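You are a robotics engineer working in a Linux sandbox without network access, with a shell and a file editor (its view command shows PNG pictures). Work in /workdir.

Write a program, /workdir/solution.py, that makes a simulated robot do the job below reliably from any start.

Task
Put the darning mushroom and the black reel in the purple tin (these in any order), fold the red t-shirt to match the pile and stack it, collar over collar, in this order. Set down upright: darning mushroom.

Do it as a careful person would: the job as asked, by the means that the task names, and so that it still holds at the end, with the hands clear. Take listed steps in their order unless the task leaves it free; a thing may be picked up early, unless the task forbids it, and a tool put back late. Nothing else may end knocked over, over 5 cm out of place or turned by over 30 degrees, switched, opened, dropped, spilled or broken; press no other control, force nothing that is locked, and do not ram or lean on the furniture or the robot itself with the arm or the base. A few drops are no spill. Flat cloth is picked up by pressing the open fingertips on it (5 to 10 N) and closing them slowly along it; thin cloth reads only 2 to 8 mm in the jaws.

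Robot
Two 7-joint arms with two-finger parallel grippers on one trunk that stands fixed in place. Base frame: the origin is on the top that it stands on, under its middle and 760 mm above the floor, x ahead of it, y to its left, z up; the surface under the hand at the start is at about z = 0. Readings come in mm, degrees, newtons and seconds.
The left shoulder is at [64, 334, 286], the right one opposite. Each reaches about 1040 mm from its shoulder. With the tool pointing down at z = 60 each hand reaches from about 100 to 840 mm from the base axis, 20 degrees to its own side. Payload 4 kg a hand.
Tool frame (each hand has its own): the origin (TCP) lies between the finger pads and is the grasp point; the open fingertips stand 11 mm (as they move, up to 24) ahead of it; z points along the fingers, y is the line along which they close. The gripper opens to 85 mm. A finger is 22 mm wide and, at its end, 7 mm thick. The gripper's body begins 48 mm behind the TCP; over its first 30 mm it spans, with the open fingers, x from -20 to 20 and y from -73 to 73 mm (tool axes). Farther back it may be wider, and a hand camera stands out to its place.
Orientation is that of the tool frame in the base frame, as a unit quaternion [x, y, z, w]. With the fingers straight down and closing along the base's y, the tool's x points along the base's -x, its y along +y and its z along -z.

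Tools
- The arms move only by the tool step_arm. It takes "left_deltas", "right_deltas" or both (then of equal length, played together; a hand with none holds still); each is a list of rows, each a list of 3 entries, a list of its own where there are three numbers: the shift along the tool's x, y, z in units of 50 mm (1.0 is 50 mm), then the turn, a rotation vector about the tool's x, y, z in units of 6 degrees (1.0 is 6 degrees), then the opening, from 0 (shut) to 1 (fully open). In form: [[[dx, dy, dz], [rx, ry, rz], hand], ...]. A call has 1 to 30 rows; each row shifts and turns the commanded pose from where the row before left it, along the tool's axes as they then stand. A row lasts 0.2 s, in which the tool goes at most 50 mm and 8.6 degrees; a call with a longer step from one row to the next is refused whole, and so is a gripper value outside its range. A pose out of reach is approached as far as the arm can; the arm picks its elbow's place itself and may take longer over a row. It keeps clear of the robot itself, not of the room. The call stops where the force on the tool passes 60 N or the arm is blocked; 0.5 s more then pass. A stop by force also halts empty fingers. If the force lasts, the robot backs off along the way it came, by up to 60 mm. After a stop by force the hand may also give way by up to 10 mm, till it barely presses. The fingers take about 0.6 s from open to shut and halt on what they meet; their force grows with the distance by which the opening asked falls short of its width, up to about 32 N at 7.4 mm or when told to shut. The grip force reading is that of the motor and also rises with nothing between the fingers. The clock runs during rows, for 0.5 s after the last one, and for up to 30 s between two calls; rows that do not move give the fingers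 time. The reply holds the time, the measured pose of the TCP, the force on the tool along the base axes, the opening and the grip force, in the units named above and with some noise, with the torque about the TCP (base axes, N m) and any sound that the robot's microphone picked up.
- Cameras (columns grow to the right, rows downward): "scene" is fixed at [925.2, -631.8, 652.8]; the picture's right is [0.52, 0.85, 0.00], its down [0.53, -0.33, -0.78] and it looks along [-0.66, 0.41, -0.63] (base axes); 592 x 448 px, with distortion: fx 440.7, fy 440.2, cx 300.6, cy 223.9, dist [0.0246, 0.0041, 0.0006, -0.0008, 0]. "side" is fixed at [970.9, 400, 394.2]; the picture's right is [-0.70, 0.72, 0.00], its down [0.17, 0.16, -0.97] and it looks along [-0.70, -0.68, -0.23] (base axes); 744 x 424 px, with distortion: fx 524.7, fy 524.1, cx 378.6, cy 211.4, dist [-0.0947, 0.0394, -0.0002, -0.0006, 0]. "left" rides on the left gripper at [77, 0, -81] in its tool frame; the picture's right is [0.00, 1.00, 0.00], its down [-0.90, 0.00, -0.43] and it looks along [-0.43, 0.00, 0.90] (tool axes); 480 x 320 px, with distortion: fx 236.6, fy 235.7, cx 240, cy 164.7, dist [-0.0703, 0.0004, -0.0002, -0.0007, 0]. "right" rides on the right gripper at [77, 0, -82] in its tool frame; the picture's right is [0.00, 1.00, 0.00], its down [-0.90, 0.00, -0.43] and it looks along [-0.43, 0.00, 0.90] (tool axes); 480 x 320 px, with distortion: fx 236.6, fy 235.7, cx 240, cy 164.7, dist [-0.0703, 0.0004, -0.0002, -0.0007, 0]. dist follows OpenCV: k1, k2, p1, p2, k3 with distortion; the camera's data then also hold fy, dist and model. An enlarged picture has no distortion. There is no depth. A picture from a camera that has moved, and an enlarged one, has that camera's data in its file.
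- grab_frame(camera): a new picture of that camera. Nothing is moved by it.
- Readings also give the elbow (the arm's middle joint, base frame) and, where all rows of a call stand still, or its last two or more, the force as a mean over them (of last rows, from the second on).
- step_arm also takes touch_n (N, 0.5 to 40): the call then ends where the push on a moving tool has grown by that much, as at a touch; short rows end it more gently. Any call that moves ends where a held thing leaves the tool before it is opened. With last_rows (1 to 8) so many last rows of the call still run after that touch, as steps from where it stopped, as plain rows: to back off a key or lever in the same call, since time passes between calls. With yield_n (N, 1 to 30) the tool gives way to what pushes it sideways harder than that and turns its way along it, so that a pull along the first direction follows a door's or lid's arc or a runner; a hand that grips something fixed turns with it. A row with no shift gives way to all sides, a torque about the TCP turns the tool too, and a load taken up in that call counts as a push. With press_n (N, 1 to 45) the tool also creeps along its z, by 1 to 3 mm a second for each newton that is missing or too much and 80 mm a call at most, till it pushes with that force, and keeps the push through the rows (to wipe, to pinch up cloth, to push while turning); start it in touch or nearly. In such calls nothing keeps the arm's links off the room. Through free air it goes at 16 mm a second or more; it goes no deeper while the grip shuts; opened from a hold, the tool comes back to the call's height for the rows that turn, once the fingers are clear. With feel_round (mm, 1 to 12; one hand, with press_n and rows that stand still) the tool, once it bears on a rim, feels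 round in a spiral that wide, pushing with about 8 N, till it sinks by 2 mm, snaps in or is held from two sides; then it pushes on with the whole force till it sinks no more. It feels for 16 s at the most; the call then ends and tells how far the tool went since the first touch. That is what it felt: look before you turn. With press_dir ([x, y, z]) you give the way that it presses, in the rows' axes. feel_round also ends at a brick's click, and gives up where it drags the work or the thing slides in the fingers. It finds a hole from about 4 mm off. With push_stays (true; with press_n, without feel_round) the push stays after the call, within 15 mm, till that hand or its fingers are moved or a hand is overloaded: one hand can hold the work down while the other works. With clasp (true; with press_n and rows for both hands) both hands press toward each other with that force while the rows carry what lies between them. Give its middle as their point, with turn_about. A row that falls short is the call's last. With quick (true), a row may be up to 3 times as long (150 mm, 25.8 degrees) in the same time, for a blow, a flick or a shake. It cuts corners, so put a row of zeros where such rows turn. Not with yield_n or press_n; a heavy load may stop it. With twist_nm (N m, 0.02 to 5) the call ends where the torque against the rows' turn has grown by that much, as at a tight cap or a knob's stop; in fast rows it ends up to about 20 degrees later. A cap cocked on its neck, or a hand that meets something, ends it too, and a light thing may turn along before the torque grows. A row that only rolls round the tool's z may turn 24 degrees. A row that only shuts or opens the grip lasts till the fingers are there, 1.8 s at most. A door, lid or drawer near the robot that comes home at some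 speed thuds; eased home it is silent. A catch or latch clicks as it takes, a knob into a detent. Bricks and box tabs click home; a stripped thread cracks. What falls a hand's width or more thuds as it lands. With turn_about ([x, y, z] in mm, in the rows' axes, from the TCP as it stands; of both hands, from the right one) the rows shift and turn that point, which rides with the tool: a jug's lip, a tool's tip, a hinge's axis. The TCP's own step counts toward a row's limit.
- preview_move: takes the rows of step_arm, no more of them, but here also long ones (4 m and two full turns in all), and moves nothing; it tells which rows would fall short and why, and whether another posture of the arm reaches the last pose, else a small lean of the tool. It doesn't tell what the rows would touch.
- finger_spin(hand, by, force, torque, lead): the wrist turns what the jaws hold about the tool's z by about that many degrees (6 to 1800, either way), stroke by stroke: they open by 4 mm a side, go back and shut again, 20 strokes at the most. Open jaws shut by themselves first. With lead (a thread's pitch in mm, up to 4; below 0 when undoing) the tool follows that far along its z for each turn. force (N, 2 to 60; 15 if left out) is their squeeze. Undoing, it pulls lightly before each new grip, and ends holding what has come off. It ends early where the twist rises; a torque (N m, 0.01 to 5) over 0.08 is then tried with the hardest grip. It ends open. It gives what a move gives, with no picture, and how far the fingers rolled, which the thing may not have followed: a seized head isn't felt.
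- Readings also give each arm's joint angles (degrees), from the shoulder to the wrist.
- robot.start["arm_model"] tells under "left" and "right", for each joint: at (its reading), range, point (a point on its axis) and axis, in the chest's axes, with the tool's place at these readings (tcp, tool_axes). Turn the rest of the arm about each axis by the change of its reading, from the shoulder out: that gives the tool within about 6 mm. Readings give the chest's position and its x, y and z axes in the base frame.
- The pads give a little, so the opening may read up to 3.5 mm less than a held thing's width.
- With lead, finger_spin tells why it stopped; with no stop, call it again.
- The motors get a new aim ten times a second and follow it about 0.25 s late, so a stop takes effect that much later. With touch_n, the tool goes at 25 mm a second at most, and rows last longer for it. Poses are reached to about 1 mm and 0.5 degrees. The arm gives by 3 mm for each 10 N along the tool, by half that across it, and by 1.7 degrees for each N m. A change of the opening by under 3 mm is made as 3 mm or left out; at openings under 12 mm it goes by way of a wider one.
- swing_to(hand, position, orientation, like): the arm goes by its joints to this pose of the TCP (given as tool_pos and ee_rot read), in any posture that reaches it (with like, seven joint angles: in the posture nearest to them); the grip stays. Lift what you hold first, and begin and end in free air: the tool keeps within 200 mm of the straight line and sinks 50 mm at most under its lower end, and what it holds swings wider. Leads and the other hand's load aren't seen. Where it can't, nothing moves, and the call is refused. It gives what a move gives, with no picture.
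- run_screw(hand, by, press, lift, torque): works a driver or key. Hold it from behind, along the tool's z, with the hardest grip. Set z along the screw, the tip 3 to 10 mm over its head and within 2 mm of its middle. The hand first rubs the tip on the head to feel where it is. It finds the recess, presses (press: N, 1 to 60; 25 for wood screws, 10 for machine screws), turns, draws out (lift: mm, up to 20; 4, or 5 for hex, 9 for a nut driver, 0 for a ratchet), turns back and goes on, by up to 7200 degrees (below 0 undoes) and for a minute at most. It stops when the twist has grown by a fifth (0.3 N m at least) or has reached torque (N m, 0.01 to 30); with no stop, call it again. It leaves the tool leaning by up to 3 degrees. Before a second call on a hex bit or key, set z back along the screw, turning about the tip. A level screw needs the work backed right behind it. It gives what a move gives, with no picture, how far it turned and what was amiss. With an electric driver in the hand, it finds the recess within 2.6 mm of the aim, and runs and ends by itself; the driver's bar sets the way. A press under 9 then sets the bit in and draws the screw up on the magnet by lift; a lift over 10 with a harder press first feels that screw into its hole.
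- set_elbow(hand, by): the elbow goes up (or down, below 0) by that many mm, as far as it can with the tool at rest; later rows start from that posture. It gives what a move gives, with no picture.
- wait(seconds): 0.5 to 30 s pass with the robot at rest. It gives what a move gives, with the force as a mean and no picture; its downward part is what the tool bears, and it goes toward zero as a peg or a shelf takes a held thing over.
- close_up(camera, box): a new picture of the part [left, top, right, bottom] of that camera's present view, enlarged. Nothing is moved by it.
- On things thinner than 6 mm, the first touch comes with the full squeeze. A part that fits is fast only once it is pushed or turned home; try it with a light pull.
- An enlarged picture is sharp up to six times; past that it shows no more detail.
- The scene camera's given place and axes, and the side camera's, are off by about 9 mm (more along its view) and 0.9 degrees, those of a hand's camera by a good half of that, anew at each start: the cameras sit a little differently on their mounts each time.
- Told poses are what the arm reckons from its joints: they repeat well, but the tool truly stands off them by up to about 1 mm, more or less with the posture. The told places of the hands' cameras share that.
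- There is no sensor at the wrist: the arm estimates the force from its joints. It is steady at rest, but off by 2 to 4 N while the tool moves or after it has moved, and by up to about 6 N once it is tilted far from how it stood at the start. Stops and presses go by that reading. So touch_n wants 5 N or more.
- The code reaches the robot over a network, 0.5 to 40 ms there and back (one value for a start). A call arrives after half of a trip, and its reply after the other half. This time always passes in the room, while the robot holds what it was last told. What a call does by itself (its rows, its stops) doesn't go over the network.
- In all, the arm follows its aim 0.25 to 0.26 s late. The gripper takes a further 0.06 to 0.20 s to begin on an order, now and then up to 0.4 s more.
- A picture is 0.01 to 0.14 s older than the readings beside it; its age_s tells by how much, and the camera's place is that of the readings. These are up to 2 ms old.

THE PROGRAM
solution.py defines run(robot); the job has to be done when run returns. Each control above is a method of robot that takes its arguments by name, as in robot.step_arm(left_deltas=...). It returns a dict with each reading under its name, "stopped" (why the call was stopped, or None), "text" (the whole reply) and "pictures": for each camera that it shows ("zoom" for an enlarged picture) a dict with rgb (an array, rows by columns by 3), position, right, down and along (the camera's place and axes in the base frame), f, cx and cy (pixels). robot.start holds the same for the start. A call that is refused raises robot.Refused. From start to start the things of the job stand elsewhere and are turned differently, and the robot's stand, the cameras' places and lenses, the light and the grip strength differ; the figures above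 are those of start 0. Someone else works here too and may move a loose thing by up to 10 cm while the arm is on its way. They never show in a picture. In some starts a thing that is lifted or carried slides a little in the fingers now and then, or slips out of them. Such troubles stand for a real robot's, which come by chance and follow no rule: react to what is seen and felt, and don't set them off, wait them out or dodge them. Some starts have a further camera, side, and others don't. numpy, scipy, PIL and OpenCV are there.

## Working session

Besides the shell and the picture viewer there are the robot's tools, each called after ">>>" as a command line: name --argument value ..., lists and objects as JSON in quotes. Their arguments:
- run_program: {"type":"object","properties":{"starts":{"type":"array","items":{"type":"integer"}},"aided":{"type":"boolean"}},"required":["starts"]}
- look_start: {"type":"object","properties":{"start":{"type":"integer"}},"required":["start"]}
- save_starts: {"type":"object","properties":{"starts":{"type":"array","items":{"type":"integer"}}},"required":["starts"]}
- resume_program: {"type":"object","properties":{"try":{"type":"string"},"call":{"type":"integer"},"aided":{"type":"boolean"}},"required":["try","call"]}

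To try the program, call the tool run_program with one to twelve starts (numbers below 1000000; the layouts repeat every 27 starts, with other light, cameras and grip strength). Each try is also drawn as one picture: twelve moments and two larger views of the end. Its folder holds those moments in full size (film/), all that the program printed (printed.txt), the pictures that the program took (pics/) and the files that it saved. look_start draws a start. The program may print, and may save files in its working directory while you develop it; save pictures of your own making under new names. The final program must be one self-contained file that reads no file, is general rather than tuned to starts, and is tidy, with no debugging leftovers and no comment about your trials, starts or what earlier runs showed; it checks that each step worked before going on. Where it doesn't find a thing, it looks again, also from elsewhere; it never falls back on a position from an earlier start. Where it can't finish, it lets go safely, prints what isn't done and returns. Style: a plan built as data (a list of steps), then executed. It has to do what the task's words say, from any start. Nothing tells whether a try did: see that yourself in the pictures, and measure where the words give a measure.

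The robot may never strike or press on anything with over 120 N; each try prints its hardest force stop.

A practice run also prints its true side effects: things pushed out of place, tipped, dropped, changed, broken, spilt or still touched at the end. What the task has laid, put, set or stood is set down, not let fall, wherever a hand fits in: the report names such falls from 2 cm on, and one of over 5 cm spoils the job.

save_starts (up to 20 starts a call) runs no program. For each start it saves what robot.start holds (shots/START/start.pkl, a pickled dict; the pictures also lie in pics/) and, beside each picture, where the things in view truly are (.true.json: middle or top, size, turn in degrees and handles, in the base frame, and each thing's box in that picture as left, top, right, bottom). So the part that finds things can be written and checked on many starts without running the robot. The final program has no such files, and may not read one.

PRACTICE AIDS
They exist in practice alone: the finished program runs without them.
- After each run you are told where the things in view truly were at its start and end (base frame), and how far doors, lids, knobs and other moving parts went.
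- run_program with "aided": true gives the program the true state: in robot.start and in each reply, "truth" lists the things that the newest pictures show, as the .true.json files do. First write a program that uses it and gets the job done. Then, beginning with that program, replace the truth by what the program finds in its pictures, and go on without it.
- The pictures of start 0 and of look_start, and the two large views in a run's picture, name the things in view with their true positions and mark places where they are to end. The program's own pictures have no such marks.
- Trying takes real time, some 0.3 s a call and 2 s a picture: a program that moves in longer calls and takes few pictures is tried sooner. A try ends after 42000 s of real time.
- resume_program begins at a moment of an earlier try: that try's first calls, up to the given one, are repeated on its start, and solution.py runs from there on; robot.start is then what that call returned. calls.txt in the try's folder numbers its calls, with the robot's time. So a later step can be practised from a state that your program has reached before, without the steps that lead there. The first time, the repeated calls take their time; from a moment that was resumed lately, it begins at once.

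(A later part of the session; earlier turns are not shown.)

View /workdir/view/a.png

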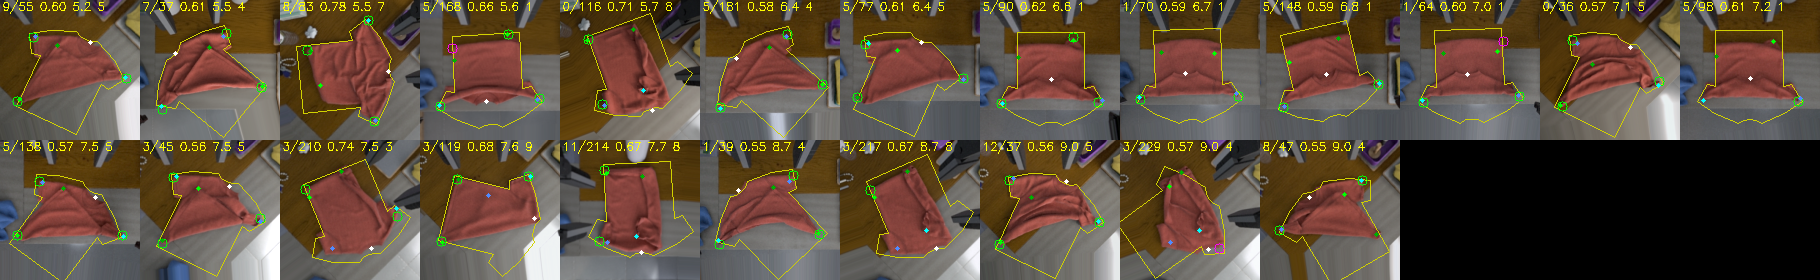

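```bash
cd /workdir; grep -n "stow\|approach\|FIND\|##" runs/011_start11/log.txt | head -48 | cut -c1-150; for s in 0 1 2 3 4 5 6 7 8 9 11 12; do echo -n "$s: "; grep "stow" runs/011_start$s/log.txt | grep -o " g[0-9.]*" | tr -d '\n'; echo; done
```

```text
7:FIND p009_things_zleft.pkl darning mushroom True [146, 181] 0.92 true [153.0, 176.0, 41.0] 0
8:FIND p010_things_zleft.pkl black reel True [216, 211] 0.93 true [221.0, 209.0, 29.0] 0
9:  . approach t=36.2 n30 [24s] l [414 684 420 45 0 7] e1 F[1 0 -2] g85.1 j[-30 24 22 52 -4 100 4] | r [145 179 82 50 -4 -5] e2 F[2 1 -1] g50.5 j[-80 
10:FIND p011_approach_right.pkl darning mushroom True [152, 174] 0.84 true [153.0, 176.0, 41.0] 0
11:  . stow t=37.5 n4 [5s] r [150 172 35 50 -4 -5] e1 F[0 0 -1] g50.5 j[-80 -54 -135 84 -41 66 6]
12:  . stow t=38.5 n1 [3s] r [150 172 35 50 -4 -5] e1 F[0 0 -1] g27.4 j[-80 -54 -135 84 -41 66 6]
13:  . stow t=39.4 n1 [4s] r [150 172 35 50 -4 -5] e1 F[0 0 -1] g22.0 j[-80 -54 -135 84 -41 66 6]
14:  . stow t=41.5 n8 [11s] r [172 76 85 50 -4 -5] e1 F[-1 -1 -1] g22.0 j[-79 -42 -131 100 -36 62 13]
15:TIN p012_stow_right.pkl [176, 45] 87 true [177.0, 45.0, 27.0] 88.0
16:  . stow t=43.1 n4 [7s] r [176 74 51 50 -4 -5] e2 F[0 -1 0] g22.0 j[-82 -45 -133 102 -39 57 16]
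17:  . stow t=45.0 n9 [10s] r [176 74 25 50 -4 -5] e13 F[0 -1 1] g22.0 j[-82 -46 -134 103 -40 56 17]
19:  . stow t=46.5 n3 [7s] r [176 74 38 50 -4 -5] e0 F[0 -1 0] g35.3 j[-82 -46 -134 103 -40 56 17]
20:  . stow t=47.8 n4 [4s] r [176 74 128 50 -4 -5] e1 F[0 0 0] g35.3 j[-78 -38 -128 98 -32 67 11]
21:FIND p013_stow_right.pkl darning mushroom True [178, 77] 0.76 true [179.0, 78.0, 45.0] 0
24:FIND p015_things_zright.pkl black reel True [218, 207] 0.94 true [221.0, 209.0, 29.0] 0
25:FIND p016_things_zright.pkl darning mushroom True [177, 79] 0.82 true [179.0, 78.0, 45.0] 0
26:  . approach t=54.2 n10 [10s] l [329 599 420 45 0 0] e0 F[1 0 -1] g85.1 j[-28 10 22 71 -4 100 4] | r [217 205 65 59 -3 -5] e1 F[1 0 0] g51.7 j[-88 
27:FIND p017_approach_right.pkl black reel True [222, 209] 0.8 true [221.0, 209.0, 29.0] 0
28:  . stow t=55.6 n4 [5s] r [221 207 18 59 -3 -5] e1 F[-1 1 0] g51.7 j[-89 -61 -135 71 -41 70 14]
29:  . stow t=56.5 n1 [3s] r [221 207 18 59 -3 -5] e1 F[-1 1 0] g30.8 j[-89 -61 -135 71 -41 70 14]
30:  . stow t=57.6 n1 [5s] r [221 207 18 59 -3 -5] e1 F[-1 1 0] g24.3 j[-89 -61 -135 71 -41 70 14]
31:  . stow t=60.7 n13 [17s] r [173 12 68 59 -3 -5] e1 F[0 -1 1] g24.3 j[-78 -38 -129 113 -36 53 28]
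32:TIN p018_stow_right.pkl [177, 39] 84 true [177.0, 45.0, 27.0] 88.0
33:  . stow t=62.4 n4 [11s] r [172 6 34 59 -3 -5] e4 F[2 -2 9] g23.9 j[-80 -42 -132 115 -41 49 32]
34:  . stow t=63.4 n9 [7s] r [172 6 8 59 -3 -5] e29 F[1 -2 2] g23.9 j[-80 -42 -131 115 -41 49 32]
36:  . stow t=64.7 n3 [8s] r [174 6 37 59 -3 -5] e1 F[1 -2 1] g38.8 j[-80 -42 -131 115 -41 49 32]
37:  . stow t=66.0 n4 [6s] r [174 6 127 59 -3 -5] e2 F[2 0 -1] g38.8 j[-73 -32 -123 110 -30 61 22]
38:FIND p019_stow_right.pkl black reel False [222, 209]  true [183.0, 53.0, 25.0] 90
41:FIND p021_things_zright.pkl black reel False [222, 209]  true [182.0, 53.0, 25.0] 90
42:FIND p022_things_zright.pkl black reel False [222, 209]  true [182.0, 53.0, 25.0] 90
43:FIND p023_things_zright.pkl black reel False [222, 209]  true [182.0, 53.0, 25.0] 90
44:FIND p024_things_zright.pkl black reel False [222, 209]  true [182.0, 53.0, 25.0] 90
45:FIND p025_things_zright.pkl black reel False [222, 209]  true [182.0, 53.0, 25.0] 90
46:FIND p026_things_zright.pkl black reel False [222, 209]  true [182.0, 53.0, 25.0] 90
49:FIND p028_things_zright.pkl black reel False [222, 209]  true [182.0, 53.0, 25.0] 90
50:FIND p029_things_zright.pkl black reel False [222, 209]  true [182.0, 53.0, 25.0] 90
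51:FIND p030_things_zright.pkl black reel False [222, 209]  true [182.0, 53.0, 25.0] 90
52:FIND p031_things_zright.pkl black reel False [222, 209]  true [182.0, 53.0, 25.0] 90
53:FIND p032_things_zright.pkl black reel False [222, 209]  true [182.0, 53.0, 25.0] 90
54:FIND p033_things_zright.pkl black reel False [222, 209]  true [182.0, 53.0, 25.0] 90
57:FIND p035_things_zright.pkl black reel False [222, 209]  true [182.0, 53.0, 25.0] 90
58:FIND p036_things_zright.pkl black reel False [222, 209]  true [182.0, 53.0, 25.0] 90
59:FIND p037_things_zright.pkl black reel False [222, 209]  true [182.0, 53.0, 25.0] 90
60:FIND p038_things_zright.pkl black reel False [222, 209]  true [182.0, 53.0, 25.0] 90
61:FIND p039_things_zright.pkl black reel False [222, 209]  true [182.0, 53.0, 25.0] 90
62:FIND p040_things_zright.pkl black reel False [222, 209]  true [182.0, 53.0, 25.0] 90
65:FIND p042_things_zright.pkl black reel False [222, 209]  true [182.0, 53.0, 25.0] 90
66:FIND p043_things_zright.pkl black reel False [222, 209]  true [182.0, 53.0, 25.0] 90
0:  g48.8 g26.8 g21.2 g21.2 g21.2 g21.2 g35.6 g35.6 g53.6 g31.6 g24.1 g24.1 g24.1 g24.1 g38.7 g38.7
1:  g49.2 g27.1 g20.8 g20.8 g20.8 g20.8 g34.8 g34.8 g53.2 g31.2 g24.8 g24.8 g24.8 g24.8 g38.9 g38.9
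2:  g48.4 g27.2 g22.1 g22.1 g22.1 g22.1 g35.3 g35.3 g54.3 g31.1 g23.5 g23.5 g23.5 g23.5 g38.9 g38.9
3:  g49.0 g27.4 g20.9 g20.9 g20.9 g20.9 g35.3 g35.3 g54.3 g31.2 g24.3 g24.3 g24.3 g24.3 g39.1 g39.1
4:  g49.3 g27.3 g21.1 g21.1 g21.1 g21.1 g34.8 g34.8 g53.7 g31.7 g24.4 g24.4 g24.4 g24.4 g39.2 g39.2
5:  g49.0 g26.9 g21.1 g21.1 g21.1 g21.1 g35.4 g35.4 g54.4 g31.3 g24.1 g24.1 g24.1 g24.1 g38.8 g38.8
6:  g52.0 g31.2 g24.8 g24.8 g24.8 g24.8 g38.9 g38.9
7:  g48.3 g27.4 g21.3 g21.3 g21.3 g21.3 g35.7 g35.7 g53.6 g31.5 g24.7 g24.7 g24.7 g24.7 g38.8 g38.8
8:  g48.9 g26.8 g21.3 g21.3 g21.3 g21.3 g35.1 g35.1 g54.1 g31.2 g24.4 g24.4 g24.4 g24.4 g39.3 g39.3
9:  g48.8 g26.8 g21.2 g21.2 g21.2 g21.6 g34.8 g34.8 g54.5 g31.2 g24.0 g24.0 g24.0 g24.0 g38.8 g38.8
11:  g50.5 g27.4 g22.0 g22.0 g22.0 g22.0 g35.3 g35.3 g51.7 g30.8 g24.3 g24.3 g23.9 g23.9 g38.8 g38.8
12:  g49.2 g26.8 g21.2 g21.2 g21.2 g21.2 g35.5 g35.5 g53.5 g31.5 g23.5 g23.5 g23.5 g23.5 g38.8 g38.8
```

```bash
cd /workdir; for s in 0 1 2 3 4 5 6 7 8 9 11 12; do echo -n "$s: "; grep "^  \. \(carry\|stretch\)" runs/011_start$s/log.txt | grep -c " g0\.[0-8] " | tr '\n' ' '; grep "##" runs/011_start$s/log.txt | sed 's/.*: //' | sort | uniq -c | tr '\n' ';' | tr -s ' '; echo; done; grep -B2 -A2 "^  \. \(carry\|stretch\).* g0\.[0-8] " runs/011_start*/log.txt | cut -c1-220 | head -40
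```

```text
0: 0  1 fold up its hem; stack it on the pile; 1 the cloth is not in the fingers; 1 the cloth is not where it was seen;
1: 0  2 a hand did not reach its pose; 1 spread the shirt face down; fold in its left side; fold in its right side; fold up its hem; stack it on the pile; 2 the cloth is not in the fingers; 2 the cloth is not where it was seen;
2: 0  6 a hand did not reach its pose; 1 spread the shirt face down; fold in its left side; fold in its right side; fold up its hem; stack it on the pile; 1 the darning mushroom is not where it was seen;
3: 1  2 the cloth is not in the fingers; 2 the cloth is not where it was seen; 1 the darning mushroom is not where it was seen;
4: 0  1 the cloth is not in the fingers;
5: 0  2 a hand did not reach its pose; 3 the cloth is not in the fingers;
6: 0  10 a hand did not reach its pose; 1 put the darning mushroom in the tin; spread the shirt face down; fold in its left side; fold in its right side; fold up its hem; stack it on the pile; 1 the cloth is not in the fingers;
7: 0  1 spread the shirt face down; fold in its left side; fold in its right side; fold up its hem; stack it on the pile; 6 the cloth is not where it was seen;
8: 0  2 a hand did not reach its pose; 1 the cloth is not in the fingers;
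9: 0  1 spread the shirt face down; fold in its left side; fold in its right side; fold up its hem; stack it on the pile; 4 the cloth is not in the fingers; 2 the cloth is not where it was seen;
11: 0  1 put the black reel in the tin; 4 the black reel is not to be seen standing;
12: 0  1 ## all steps are done; 1 the cloth is not in the fingers;
runs/011_start3/log.txt-STRETCH 288 -> 288
runs/011_start3/log.txt-  . carry t=484.3 n17 [92s] l [720 -174 384 -91 32 -33] e1 F[1 -2 -1] g2.3 j[45 43 30 47 -40 52 74] | r [864 -423 384 -11 44 0] e3 F[1 1 0] g1.1 j[-12 39 -6 48 -3 49 -1]
runs/011_start3/log.txt:  . carry t=489.0 n17 [106s] l [375 -373 15 -91 8 -18] e1 F[0 0 0] g2.3 j[77 66 31 54 -38 48 44] | r [519 -623 10 -11 0 0] e1 F[0 -2 -1] g0.8 j[-35 49 -4 85 4 46 19]
runs/011_start3/log.txt-  trouble in perform the cloth is not in the fingers
runs/011_start3/log.txt-## spread the shirt face down: the cloth is not in the fingers
```

```bash
cd /workdir; ls; wc -l src/* dev/*.py; cat build.sh; cat src/a_base.py src/b_arms.py
```

```text
__pycache__
build.sh
dev
mock
pics
runs
shots
solution.py
src
start0
view
   109 src/a_base.py
   320 src/b_arms.py
   236 src/c_sight.py
   135 src/d_shirt.py
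    64 src/e_desk.py
   218 src/f_tin.py
   246 src/g_cloth.py
   217 src/h_spread.py
   167 src/i_fold.py
    24 dev/S.py
    26 dev/classes.py
    26 dev/common.py
    14 dev/e1.py
    30 dev/e2.py
   109 dev/e3.py
    33 dev/e4.py
     4 dev/ed.py
    10 dev/elb.py
    98 dev/hooks.py
    31 dev/kin.py
    89 dev/lib0.py
    93 dev/lib1.py
    28 dev/looks.py
   157 dev/mock.py
    34 dev/mock0.py
    14 dev/mont.py
    11 dev/o.py
    29 dev/pinches.py
    30 dev/see.py
    21 dev/sheet.py
    23 dev/short.py
     8 dev/t.py
    33 dev/t_col.py
    18 dev/t_map.py
    33 dev/t_place.py
    15 dev/t_rec.py
    23 dev/t_see.py
    22 dev/tl.py
    19 dev/top.py
     1 dev/x1.py
     2 dev/x2.py
  2820 total
#!/bin/sh
# usage: build.sh [extra dev files]; with no argument builds the plain program
cd /workdir; cat src/*.py "$@" > solution.py
"""Put the darning mushroom and the black reel in the purple tin, then fold the red t-shirt onto the pile.

Lengths are in mm and angles in degrees, in the robot's base frame. A hand's pose is the vector
(x, y, z, yaw, tilt_x, tilt_y, opening): the place of its shut fingertips, the heading of its camera
side, and the lean of its fingers from straight down.
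"""
import itertools
from contextlib import suppress
from dataclasses import dataclass, replace

import cv2
import numpy as np
from scipy import ndimage, optimize
from scipy.spatial.transform import Rotation

HANDS = ("left", "right")
YAW, TILT, GAP = 3, slice(4, 6), 6
OPEN = 85.0


class Trouble(Exception):
    """A step did not go as planned."""


class Shortfall(Trouble):
    """An arm did not get to where it was sent."""


# ---------------------------------------------------------------- geometry

def wrap(angle, period=360):
    return (angle + period / 2) % period - period / 2


def norm(v):
    return np.linalg.norm(v, axis=-1)


def unit(v):
    v = np.asarray(v, float)
    return v / np.maximum(norm(v), 1e-9)[..., None]


def dot(a, b):
    return np.sum(a * b, axis=-1)


def heading(v):
    return np.degrees(np.arctan2(v[..., 1], v[..., 0]))


def toward(angle):
    return np.stack([np.cos(np.radians(angle)), np.sin(np.radians(angle))], -1)


def left_of(v):
    return np.stack([-v[..., 1], v[..., 0]], -1)


def over(value, scale):
    """A penalty that is zero up to 0 and reaches one at the scale."""
    return (np.maximum(value, 0) / scale) ** 2


@dataclass
class Frame:
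    """A place and a direction on the table; origin and axis may also be arrays of many."""
    origin: np.ndarray
    axis: np.ndarray

    def at(self, along, across=0.0):
        return self.origin + along * self.axis + across * left_of(self.axis)

    def local(self, points):
        offset = points - self.origin
        return np.stack([dot(offset, self.axis), dot(offset, left_of(self.axis))], -1)


class Sheet:
    """A square raster on a level plane, with rows along x and columns along y."""

    def __init__(self, centre, half, step):
        self.corner, self.step = np.asarray(centre[:2], float) - half, step
        ticks = np.arange(0, 2 * half + step, step)
        self.points = self.corner + np.stack(np.meshgrid(ticks, ticks, indexing="ij"), -1)

    def read(self, image, points):
        index = np.rint((points - self.corner) / self.step).astype(int).clip(0, len(image) - 1)
        return image[index[..., 0], index[..., 1]]

    def fill(self, polygon):
        image = np.zeros(self.points.shape[:2], np.uint8)
        corners = (np.asarray(polygon) - self.corner)[:, ::-1] / self.step
        return cv2.fillPoly(image, [np.rint(corners * 16).astype(np.int32)], 1, shift=4) > 0

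    def distance(self, mask):
        """Distance from the mask, negative inside it."""
        def depth(m):
            return cv2.distanceTransform(m.astype(np.uint8), cv2.DIST_L2, 5).clip(0, 1e4)
        return (depth(~mask) - depth(mask) + np.where(mask, 0.5, -0.5)) * self.step

    def outline(self, mask):
        contours = cv2.findContours(mask.astype(np.uint8), cv2.RETR_EXTERNAL, cv2.CHAIN_APPROX_NONE)[0]
        return self.corner + self.step * max(contours, key=len)[:, 0, ::-1]

    def area(self, mask):
        return mask.sum() * self.step ** 2


# ---------------------------------------------------------------- the arms

UPPER_ARM, FOREARM, WRIST_TO_TCP, FINGERTIP = 421.0, 314.0, 310.0, 24.0
HAND_BALLS = np.array([
    (0, 0, 5, 16), (0, 0, -28, 26), (0, 42, -60, 28), (0, -42, -60, 28), (0, 0, -100, 42), (80, 0, -92, 25),
    (-50, 0, -112, 20), (56, 26, -152, 26), (56, -26, -152, 26), (0, 0, -155, 46), (0, 0, -210, 46),
    (0, 0, -260, 50), (0, 0, -310, 58)], float)
FOREARM_BALLS = np.array([(0.22, 52), (0.48, 58), (0.74, 68), (1.0, 80)])
UPPER_BALLS = np.array([(0.0, 60), (0.27, 60), (0.52, 66), (0.76, 72)])
RADII = np.r_[HAND_BALLS[:, 3], FOREARM_BALLS[:, 1], UPPER_BALLS[:, 1]]
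TILT_CHANGES = np.array([t for t in itertools.product(np.arange(-77.0, 78, 7), repeat=2) if np.hypot(*t) < 80])
FEASIBLE, TRANSIT_HEIGHT = 6.0, 150.0


def other_hand(hand):
    return HANDS[hand == "left"]


def tool_axes(yaw, tilts):
    tilts = np.atleast_2d(tilts)
    lean = Rotation.from_rotvec(np.c_[tilts[:, 1], -tilts[:, 0], np.zeros(len(tilts))], degrees=True)
    c, s = toward(yaw)
    return lean.as_matrix() @ np.array([[c, s, 0], [s, -c, 0], [0, 0, -1]])


def axes_of(pose):
    return tool_axes(pose[YAW], pose[TILT])[0]


def tcp_of(pose):
    return pose[:3] - FINGERTIP * axes_of(pose)[:, 2]


def finger_length(gap):
    """How far the fingertips stand ahead of the TCP at this opening."""
    return FINGERTIP - 57 * (1 - np.sqrt(1 - ((gap / 2 - 5) / 57) ** 2))


def moved(pose, by=(0.0, 0.0), up=0.0, gap=None):
    return np.r_[pose[:2] + by, pose[2] + up, pose[3:6], pose[GAP] if gap is None else gap]


@dataclass
class Aim:
    """Where a hand has to be; the planner picks a tilt near the liked one, out of `tilts` if these are given."""
    point: np.ndarray
    yaw: float
    gap: float = 0.0
    liked: tuple = (0.0, 0.0)
    tilts: np.ndarray = None
    extra: np.ndarray = 0.0

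    def pose(self, tilts, index):
        return np.r_[self.point if self.point.ndim == 1 else self.point[index], self.yaw, tilts[index], self.gap]


class Planner:
    """Rates and chooses hand poses by the reach of the arms and by the room around them."""

    def __init__(self, start):
        self.shoulder = {}
        for hand in HANDS:
            joints = np.array(start["arm_model"][hand]["point"]) + start["chest position"]
            self.shoulder[hand] = np.r_[joints[0, :2], joints[1, 2]]
        self.columns = [(s[:2], 50.0, s[2] + 50) for s in self.shoulder.values()]
        self.columns += [(np.zeros(2), 60.0, 135.0), (np.zeros(2), 25.0, 1500.0)]
        self.heights = None
        self.radii, self.levels = np.arange(10.0, 1300, 10), np.arange(0.0, 601, 50)
        radial = np.c_[np.arange(-45.0, 71, 5), np.zeros(24)]
        spots = np.stack(np.meshgrid(self.radii, [0.0], self.levels, indexing="ij"), -1)[:, 0, :, None]
        strain = self.posture(np.r_[0, 0, self.shoulder["left"][2]], spots, tool_axes(0, radial), 0)[0]
        self.reach_table = (strain + (radial[:, 0] / 50) ** 2).min(-1)

    @staticmethod
    def posture(shoulder, point, axes, yaw):
        """Strain, elbow and wrist of an arm that holds its elbow up."""
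        fingers = axes[..., 2]
        wrist = point - (FINGERTIP + WRIST_TO_TCP) * fingers
        span = wrist - shoulder
        length, radius = norm(span), norm(span[..., :2])
        out = unit(span * [1, 1, 0])
        reach = length.clip(120, UPPER_ARM + FOREARM - 1)
        rise = np.arctan2(span[..., 2], radius) + np.arccos(
            (UPPER_ARM ** 2 + reach ** 2 - FOREARM ** 2) / (2 * UPPER_ARM * reach))
        elbow = shoulder + UPPER_ARM * (np.cos(rise)[..., None] * out + np.sin(rise)[..., None] * [0, 0, 1])
        forearm = unit(wrist - elbow)
        hinge = unit(np.cross(forearm, fingers))
        bend = np.degrees(np.arccos(dot(forearm, fingers).clip(-1, 1)))
        swing = np.degrees(np.arccos(dot(hinge, np.cross([0, 0, 1], out)).clip(-1, 1)))
        roll = np.degrees(np.arctan2(dot(axes[..., 0], hinge), dot(axes[..., 0], np.cross(fingers, hinge))))
        turn = yaw - heading(span)
        roll = np.abs(turn + wrap(roll - turn))
        strain = (over(length - 680, 22) + over(length - 716, 4) + over(305 - length, 25) + over(200 - radius, 80)
                  + over(bend - 100, 8) + over(30 - bend, 12) + over(swing - 50, 25) + over(roll - 140, 13))
        return strain, elbow, wrist

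    def reach(self, hand, points, z):
        """A quick rating of many places for one hand."""
        column = self.reach_table[:, np.abs(self.levels - z).argmin()]
        cost = np.interp(norm(points - self.shoulder[hand][:2]), self.radii, column)
        return cost + over(125 - norm(points), 25)

    def reach_of_either(self, points):
        return np.minimum(*(self.reach(hand, points, 0) for hand in HANDS))

    def reach_of_both(self, left, right, z=0):
        """A quick rating of many pairs of places, which also keeps the arms from crossing."""
        from_left, from_right = (unit((left + right) / 2 - self.shoulder[hand][:2]) for hand in HANDS)
        crossing = np.abs(wrap(heading(left - right) - heading(from_right - from_left)))
        return self.reach("left", left, z) + self.reach("right", right, z) + over(crossing - 35, 28)

    def bearing(self, hand, point):
        return heading(np.asarray(point)[:2] - self.shoulder[hand][:2])

    def options(self, hand, aim):
        """Tilts for an aim, with the balls that make up the arm and the cost of each."""
        tilts = aim.liked + TILT_CHANGES if aim.tilts is None else np.atleast_2d(aim.tilts)
        axes, shoulder = tool_axes(aim.yaw, tilts), self.shoulder[hand]
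        cost, elbow, wrist = self.posture(shoulder, aim.point, axes, aim.yaw)
        balls = np.concatenate([
            aim.point[..., None, :] + (HAND_BALLS[:, :3] - [0, 0, FINGERTIP]) @ axes.transpose(0, 2, 1),
            wrist[:, None] + FOREARM_BALLS[:, :1] * (elbow - wrist)[:, None],
            shoulder + UPPER_BALLS[:, :1] * (elbow - shoulder)[:, None]], 1)
        outer, radii = balls[:, :len(HAND_BALLS) + 2], RADII[:len(HAND_BALLS) + 2]
        for centre, radius, top in self.columns:
            room = np.hypot((norm(outer[..., :2] - centre) - radius).clip(0), (outer[..., 2] - top).clip(0))
            cost = cost + over(30 - (room - radii).min(1), 10)
        floor = self.heights(outer[:, 2:, :2]) if self.heights else 0
        cost = cost + over(10 - (outer[:, 2:, 2] - radii[2:] - floor).min(1), 6)
        return tilts, balls, cost + aim.extra + (norm(tilts - aim.liked) / 50) ** 2 + over(norm(tilts) - 78, 3)

    @staticmethod
    def clash(balls, others, margin=42):
        squares = dot(balls, balls)[..., None] + dot(others, others) - 2 * balls @ others.T
        room = np.sqrt(squares.clip(0)) - RADII[:, None] - RADII
        return over(margin - room.min((1, 2)), margin / 3.2)

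    def balls(self, hand, pose):
        return self.options(hand, Aim(pose[:3], pose[YAW], tilts=pose[TILT]))[1][0]

    def fit(self, aims, standing=None):
        """Poses for the aimed hands and their cost, with any other hand standing where it is."""
        options = {hand: self.options(hand, aim) for hand, aim in aims.items()}
        pick = {hand: option[2].argmin() for hand, option in options.items()}
        balls = {hand: self.balls(hand, pose) for hand, pose in (standing or {}).items() if hand not in aims}
        balls.update({hand: options[hand][1][pick[hand]] for hand in aims})
        clash = self.clash(balls["left"][None], balls["right"])[0] if len(balls) == 2 else 0.0
        for weight in (0.03, 0.2, 1.0) if clash > 0.05 else ():
            for hand, (_, shapes, cost) in options.items():
                clashes = self.clash(shapes, balls[other_hand(hand)])
                pick[hand] = (cost + weight * clashes).argmin()
                balls[hand], clash = shapes[pick[hand]], clashes[pick[hand]]
        poses = {hand: aim.pose(options[hand][0], pick[hand]) for hand, aim in aims.items()}
        return poses, clash + sum(options[hand][2][pick[hand]] for hand in aims)

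    def fit_path(self, path, standing=None):
        fits = [self.fit(aims, standing) for aims in path]
        return [poses for poses, _ in fits], max(cost for _, cost in fits)

    def ease(self, start, waypoints):
        """The way with poses put in whose tilts keep the arms in reach and apart, and its worst cost."""
        way, worst = [], 0.0
        for end in waypoints:
            change = {hand: pose - start[hand] for hand, pose in end.items()}
            count = 2 + int(max(max(norm(d[:3]) / 110, abs(d[YAW]) / 45) for d in change.values()))
            for share in np.arange(1, count) / count:
                between = {hand: start[hand] + share * d for hand, d in change.items()}
                poses, cost = self.fit({h: Aim(p[:3], p[YAW], p[GAP], p[TILT]) for h, p in between.items()}, start)
                way.append(poses)
                worst = max(worst, cost)
            way.append(end)
            start = {**start, **end}
        return way, worst

    def rests(self, hand, gap):
        """Raised poses ahead of a hand's own shoulder."""
        return [self.fit({hand: Aim(np.r_[self.shoulder[hand][:2] + radius * toward(angle), 420], angle, gap)})[0][hand]
                for angle in np.arange(-45.0, 46, 15) for radius in (380, 500)]

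    def aside(self, hand, pose, others, sight=None):
        """The nearest pose that keeps a hand from the other arm's poses and from a camera's lines of sight."""
        poses = [moved(pose, up=max(0, TRANSIT_HEIGHT - pose[2]))] + self.rests(hand, pose[GAP])
        balls = np.array([self.balls(hand, rest) for rest in poses])
        cost = norm(np.array(poses)[:, :3] - pose[:3]) / 500
        cost += 4 * np.max([self.clash(balls, self.balls(other_hand(hand), other), 80) for other in others], 0)
        if sight is not None:
            room = norm(balls[:, :, None] - sight) - RADII[:, None]
            cost += over(35 - room.min((1, 2)), 20)
        return poses[cost.argmin()]

    def route(self, start, goal):
        """The best way through free air to the goal poses."""
        def lifted(poses):
            return {hand: moved(pose, up=TRANSIT_HEIGHT - pose[2]) for hand, pose in poses.items()
                    if pose[2] < TRANSIT_HEIGHT - 1}

        def detour(hand, rise):
            ends = np.array([begin[hand], end[hand]])
            offsets = ends[:, :2] - self.shoulder[hand][:2]
            middle = ends.mean(0)
            point = self.shoulder[hand][:2] + unit(unit(offsets).sum(0)) * norm(offsets).mean().clip(330, 520)
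            return self.fit({hand: Aim(np.r_[point, middle[2] + rise], middle[YAW], middle[GAP])})[0]

        begin, end = {**start, **lifted({h: start[h] for h in goal})}, {**goal, **lifted(goal)}
        orders = [[[hand] for hand in order] for order in itertools.permutations(goal)]
        best = None
        for rise, order in itertools.product((None, 0, 170), [[list(goal)]] * (len(goal) - 1) + orders):
            waypoints = []
            for hands in order:
                if rise is not None:
                    waypoints.append({hand: detour(hand, rise)[hand] for hand in hands})
                waypoints.append({hand: end[hand] for hand in hands})
            way = self.ease(begin, waypoints)
            best = way if best is None or way[1] < best[1] - 0.3 else best
            if best[1] < 1.5:
                break
        if best[1] > 5 * FEASIBLE:
            raise Trouble("no free way for the arms")
        return [poses for poses in [lifted({h: start[h] for h in goal})] + best[0] + [goal] if poses]


class Arms:
    """Moves the hands through poses and tells when they do not get there."""

    def __init__(self, robot, planner):
        self.robot, self.planner, self.reply = robot, planner, robot.start
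        self.pose = {}
        self.accept_measured()

    def measured(self, hand, near_yaw=None):
        axes = Rotation.from_quat(self.reply[hand + "_ee_rot"]).as_matrix()
        point = self.reply[hand + "_tool_pos"] + FINGERTIP * axes[:, 2]
        tilt = unit(axes[:2, 2]) * np.degrees(np.arccos(np.clip(-axes[2, 2], -1, 1)))
        yaw = -heading(axes[:, 0] @ tool_axes(0, tilt)[0])
        near_yaw = self.planner.bearing(hand, point) if near_yaw is None else near_yaw
        return np.r_[point, near_yaw + wrap(yaw - near_yaw), tilt, self.gap(hand)]

    def accept_measured(self):
        for hand in HANDS:
            old = self.pose.get(hand)
            pose = self.measured(hand, None if old is None else old[YAW])
            self.pose[hand] = pose if old is None else moved(pose, gap=old[GAP])

    def gap(self, hand):
        return float(self.reply[hand + "_finger_gap"])

    def force(self, hand):
        return np.array(self.reply[hand + "_ft_force"], float)

    def now(self, hand):
        return moved(self.measured(hand, self.pose[hand][YAW]), gap=self.pose[hand][GAP])

    def commanded(self, hand):
        """The pose last sent, or the measured one if the hand is farther off than its load explains."""
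        shift, turn = self.row(self.pose[hand], self.now(hand))
        astray = max(norm(shift), 1.5 * norm(turn)) > 2.5 + 0.4 * norm(self.force(hand))
        return self.now(hand) if astray else self.pose[hand]

    @staticmethod
    def row(before, after):
        axes = axes_of(before)
        return ((tcp_of(after) - tcp_of(before)) @ axes,
                Rotation.from_matrix(axes.T @ axes_of(after)).as_rotvec(degrees=True))

    def travel(self, goal, later=(), sight=None):
        """Goes through free air; a hand with no goal makes room for this and the later poses of the other."""
        if len(goal) == 1:
            (hand, pose), = goal.items()
            idle = other_hand(hand)
            rest = self.planner.aside(idle, self.pose[idle], [pose] + [poses[hand] for poses in later], sight)
            goal = goal if np.allclose(rest, self.pose[idle]) else {**goal, idle: rest}
        self.move(*self.planner.route(self.pose, goal))

    def carry(self, waypoints, step=40.0):
        self.move(*self.planner.ease(self.pose, waypoints)[0], step=step)

    def shift(self, hands, by=(0.0, 0.0), up=0.0, gap=None, **options):
        return self.move({hand: moved(self.pose[hand], by, up, gap) for hand in hands}, **options)

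    def rows(self, start, end, step, least):
        """Poses from start to end, so close together that each is one row."""
        count = least
        while True:
            leg = [{h: start[h] + (end[h] - start[h]) * k / count for h in start} for k in range(count + 1)]
            steps = [self.row(a[h], b[h]) for a, b in zip(leg, leg[1:]) for h in start]
            excess = max(max(norm(shift) / step, norm(turn) / 8.2) for shift, turn in steps)
            if excess <= 1:
                return leg[1:]
            count = max(count + 1, int(count * excess))

    def move(self, *waypoints, step=46.0, rows=1, **options):
        """Runs through waypoints ({hand: pose}); returns False if a touch that was asked for ended it."""
        hands = [hand for hand in HANDS if any(hand in waypoint for waypoint in waypoints)]
        track = [{hand: self.pose[hand] for hand in hands}]
        for waypoint in waypoints:
            track += self.rows(track[-1], {**track[-1], **waypoint}, step, rows)
        for part in np.array_split(np.array(track[1:]), -(-(len(track) - 1) // 30)):
            self.send(list(part), options)
            if self.reply["stopped"]:
                self.accept_measured()
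                if "touch_n" in options:
                    return False
                raise Trouble(self.reply["stopped"])
            if max(norm(self.now(hand)[:3] - self.pose[hand][:3]) for hand in hands) > 25:
                self.accept_measured()
                raise Shortfall("a hand did not reach its pose")
        return True

    def send(self, track, options):
        deltas = {}
        for hand in track[0]:
            poses = [self.commanded(hand)] + [poses[hand] for poses in track]
            deltas[hand + "_deltas"] = [
                [list(shift / max(50.0, norm(shift) * 1.004)), list(turn / max(6.0, norm(turn) / 1.425)),
                 float(np.clip(after[GAP] / OPEN, 0, 1))]
                for (shift, turn), after in zip(map(self.row, poses, poses[1:]), poses[1:])]
            self.pose[hand] = poses[-1]
        self.reply = self.robot.step_arm(**deltas, **options)
```

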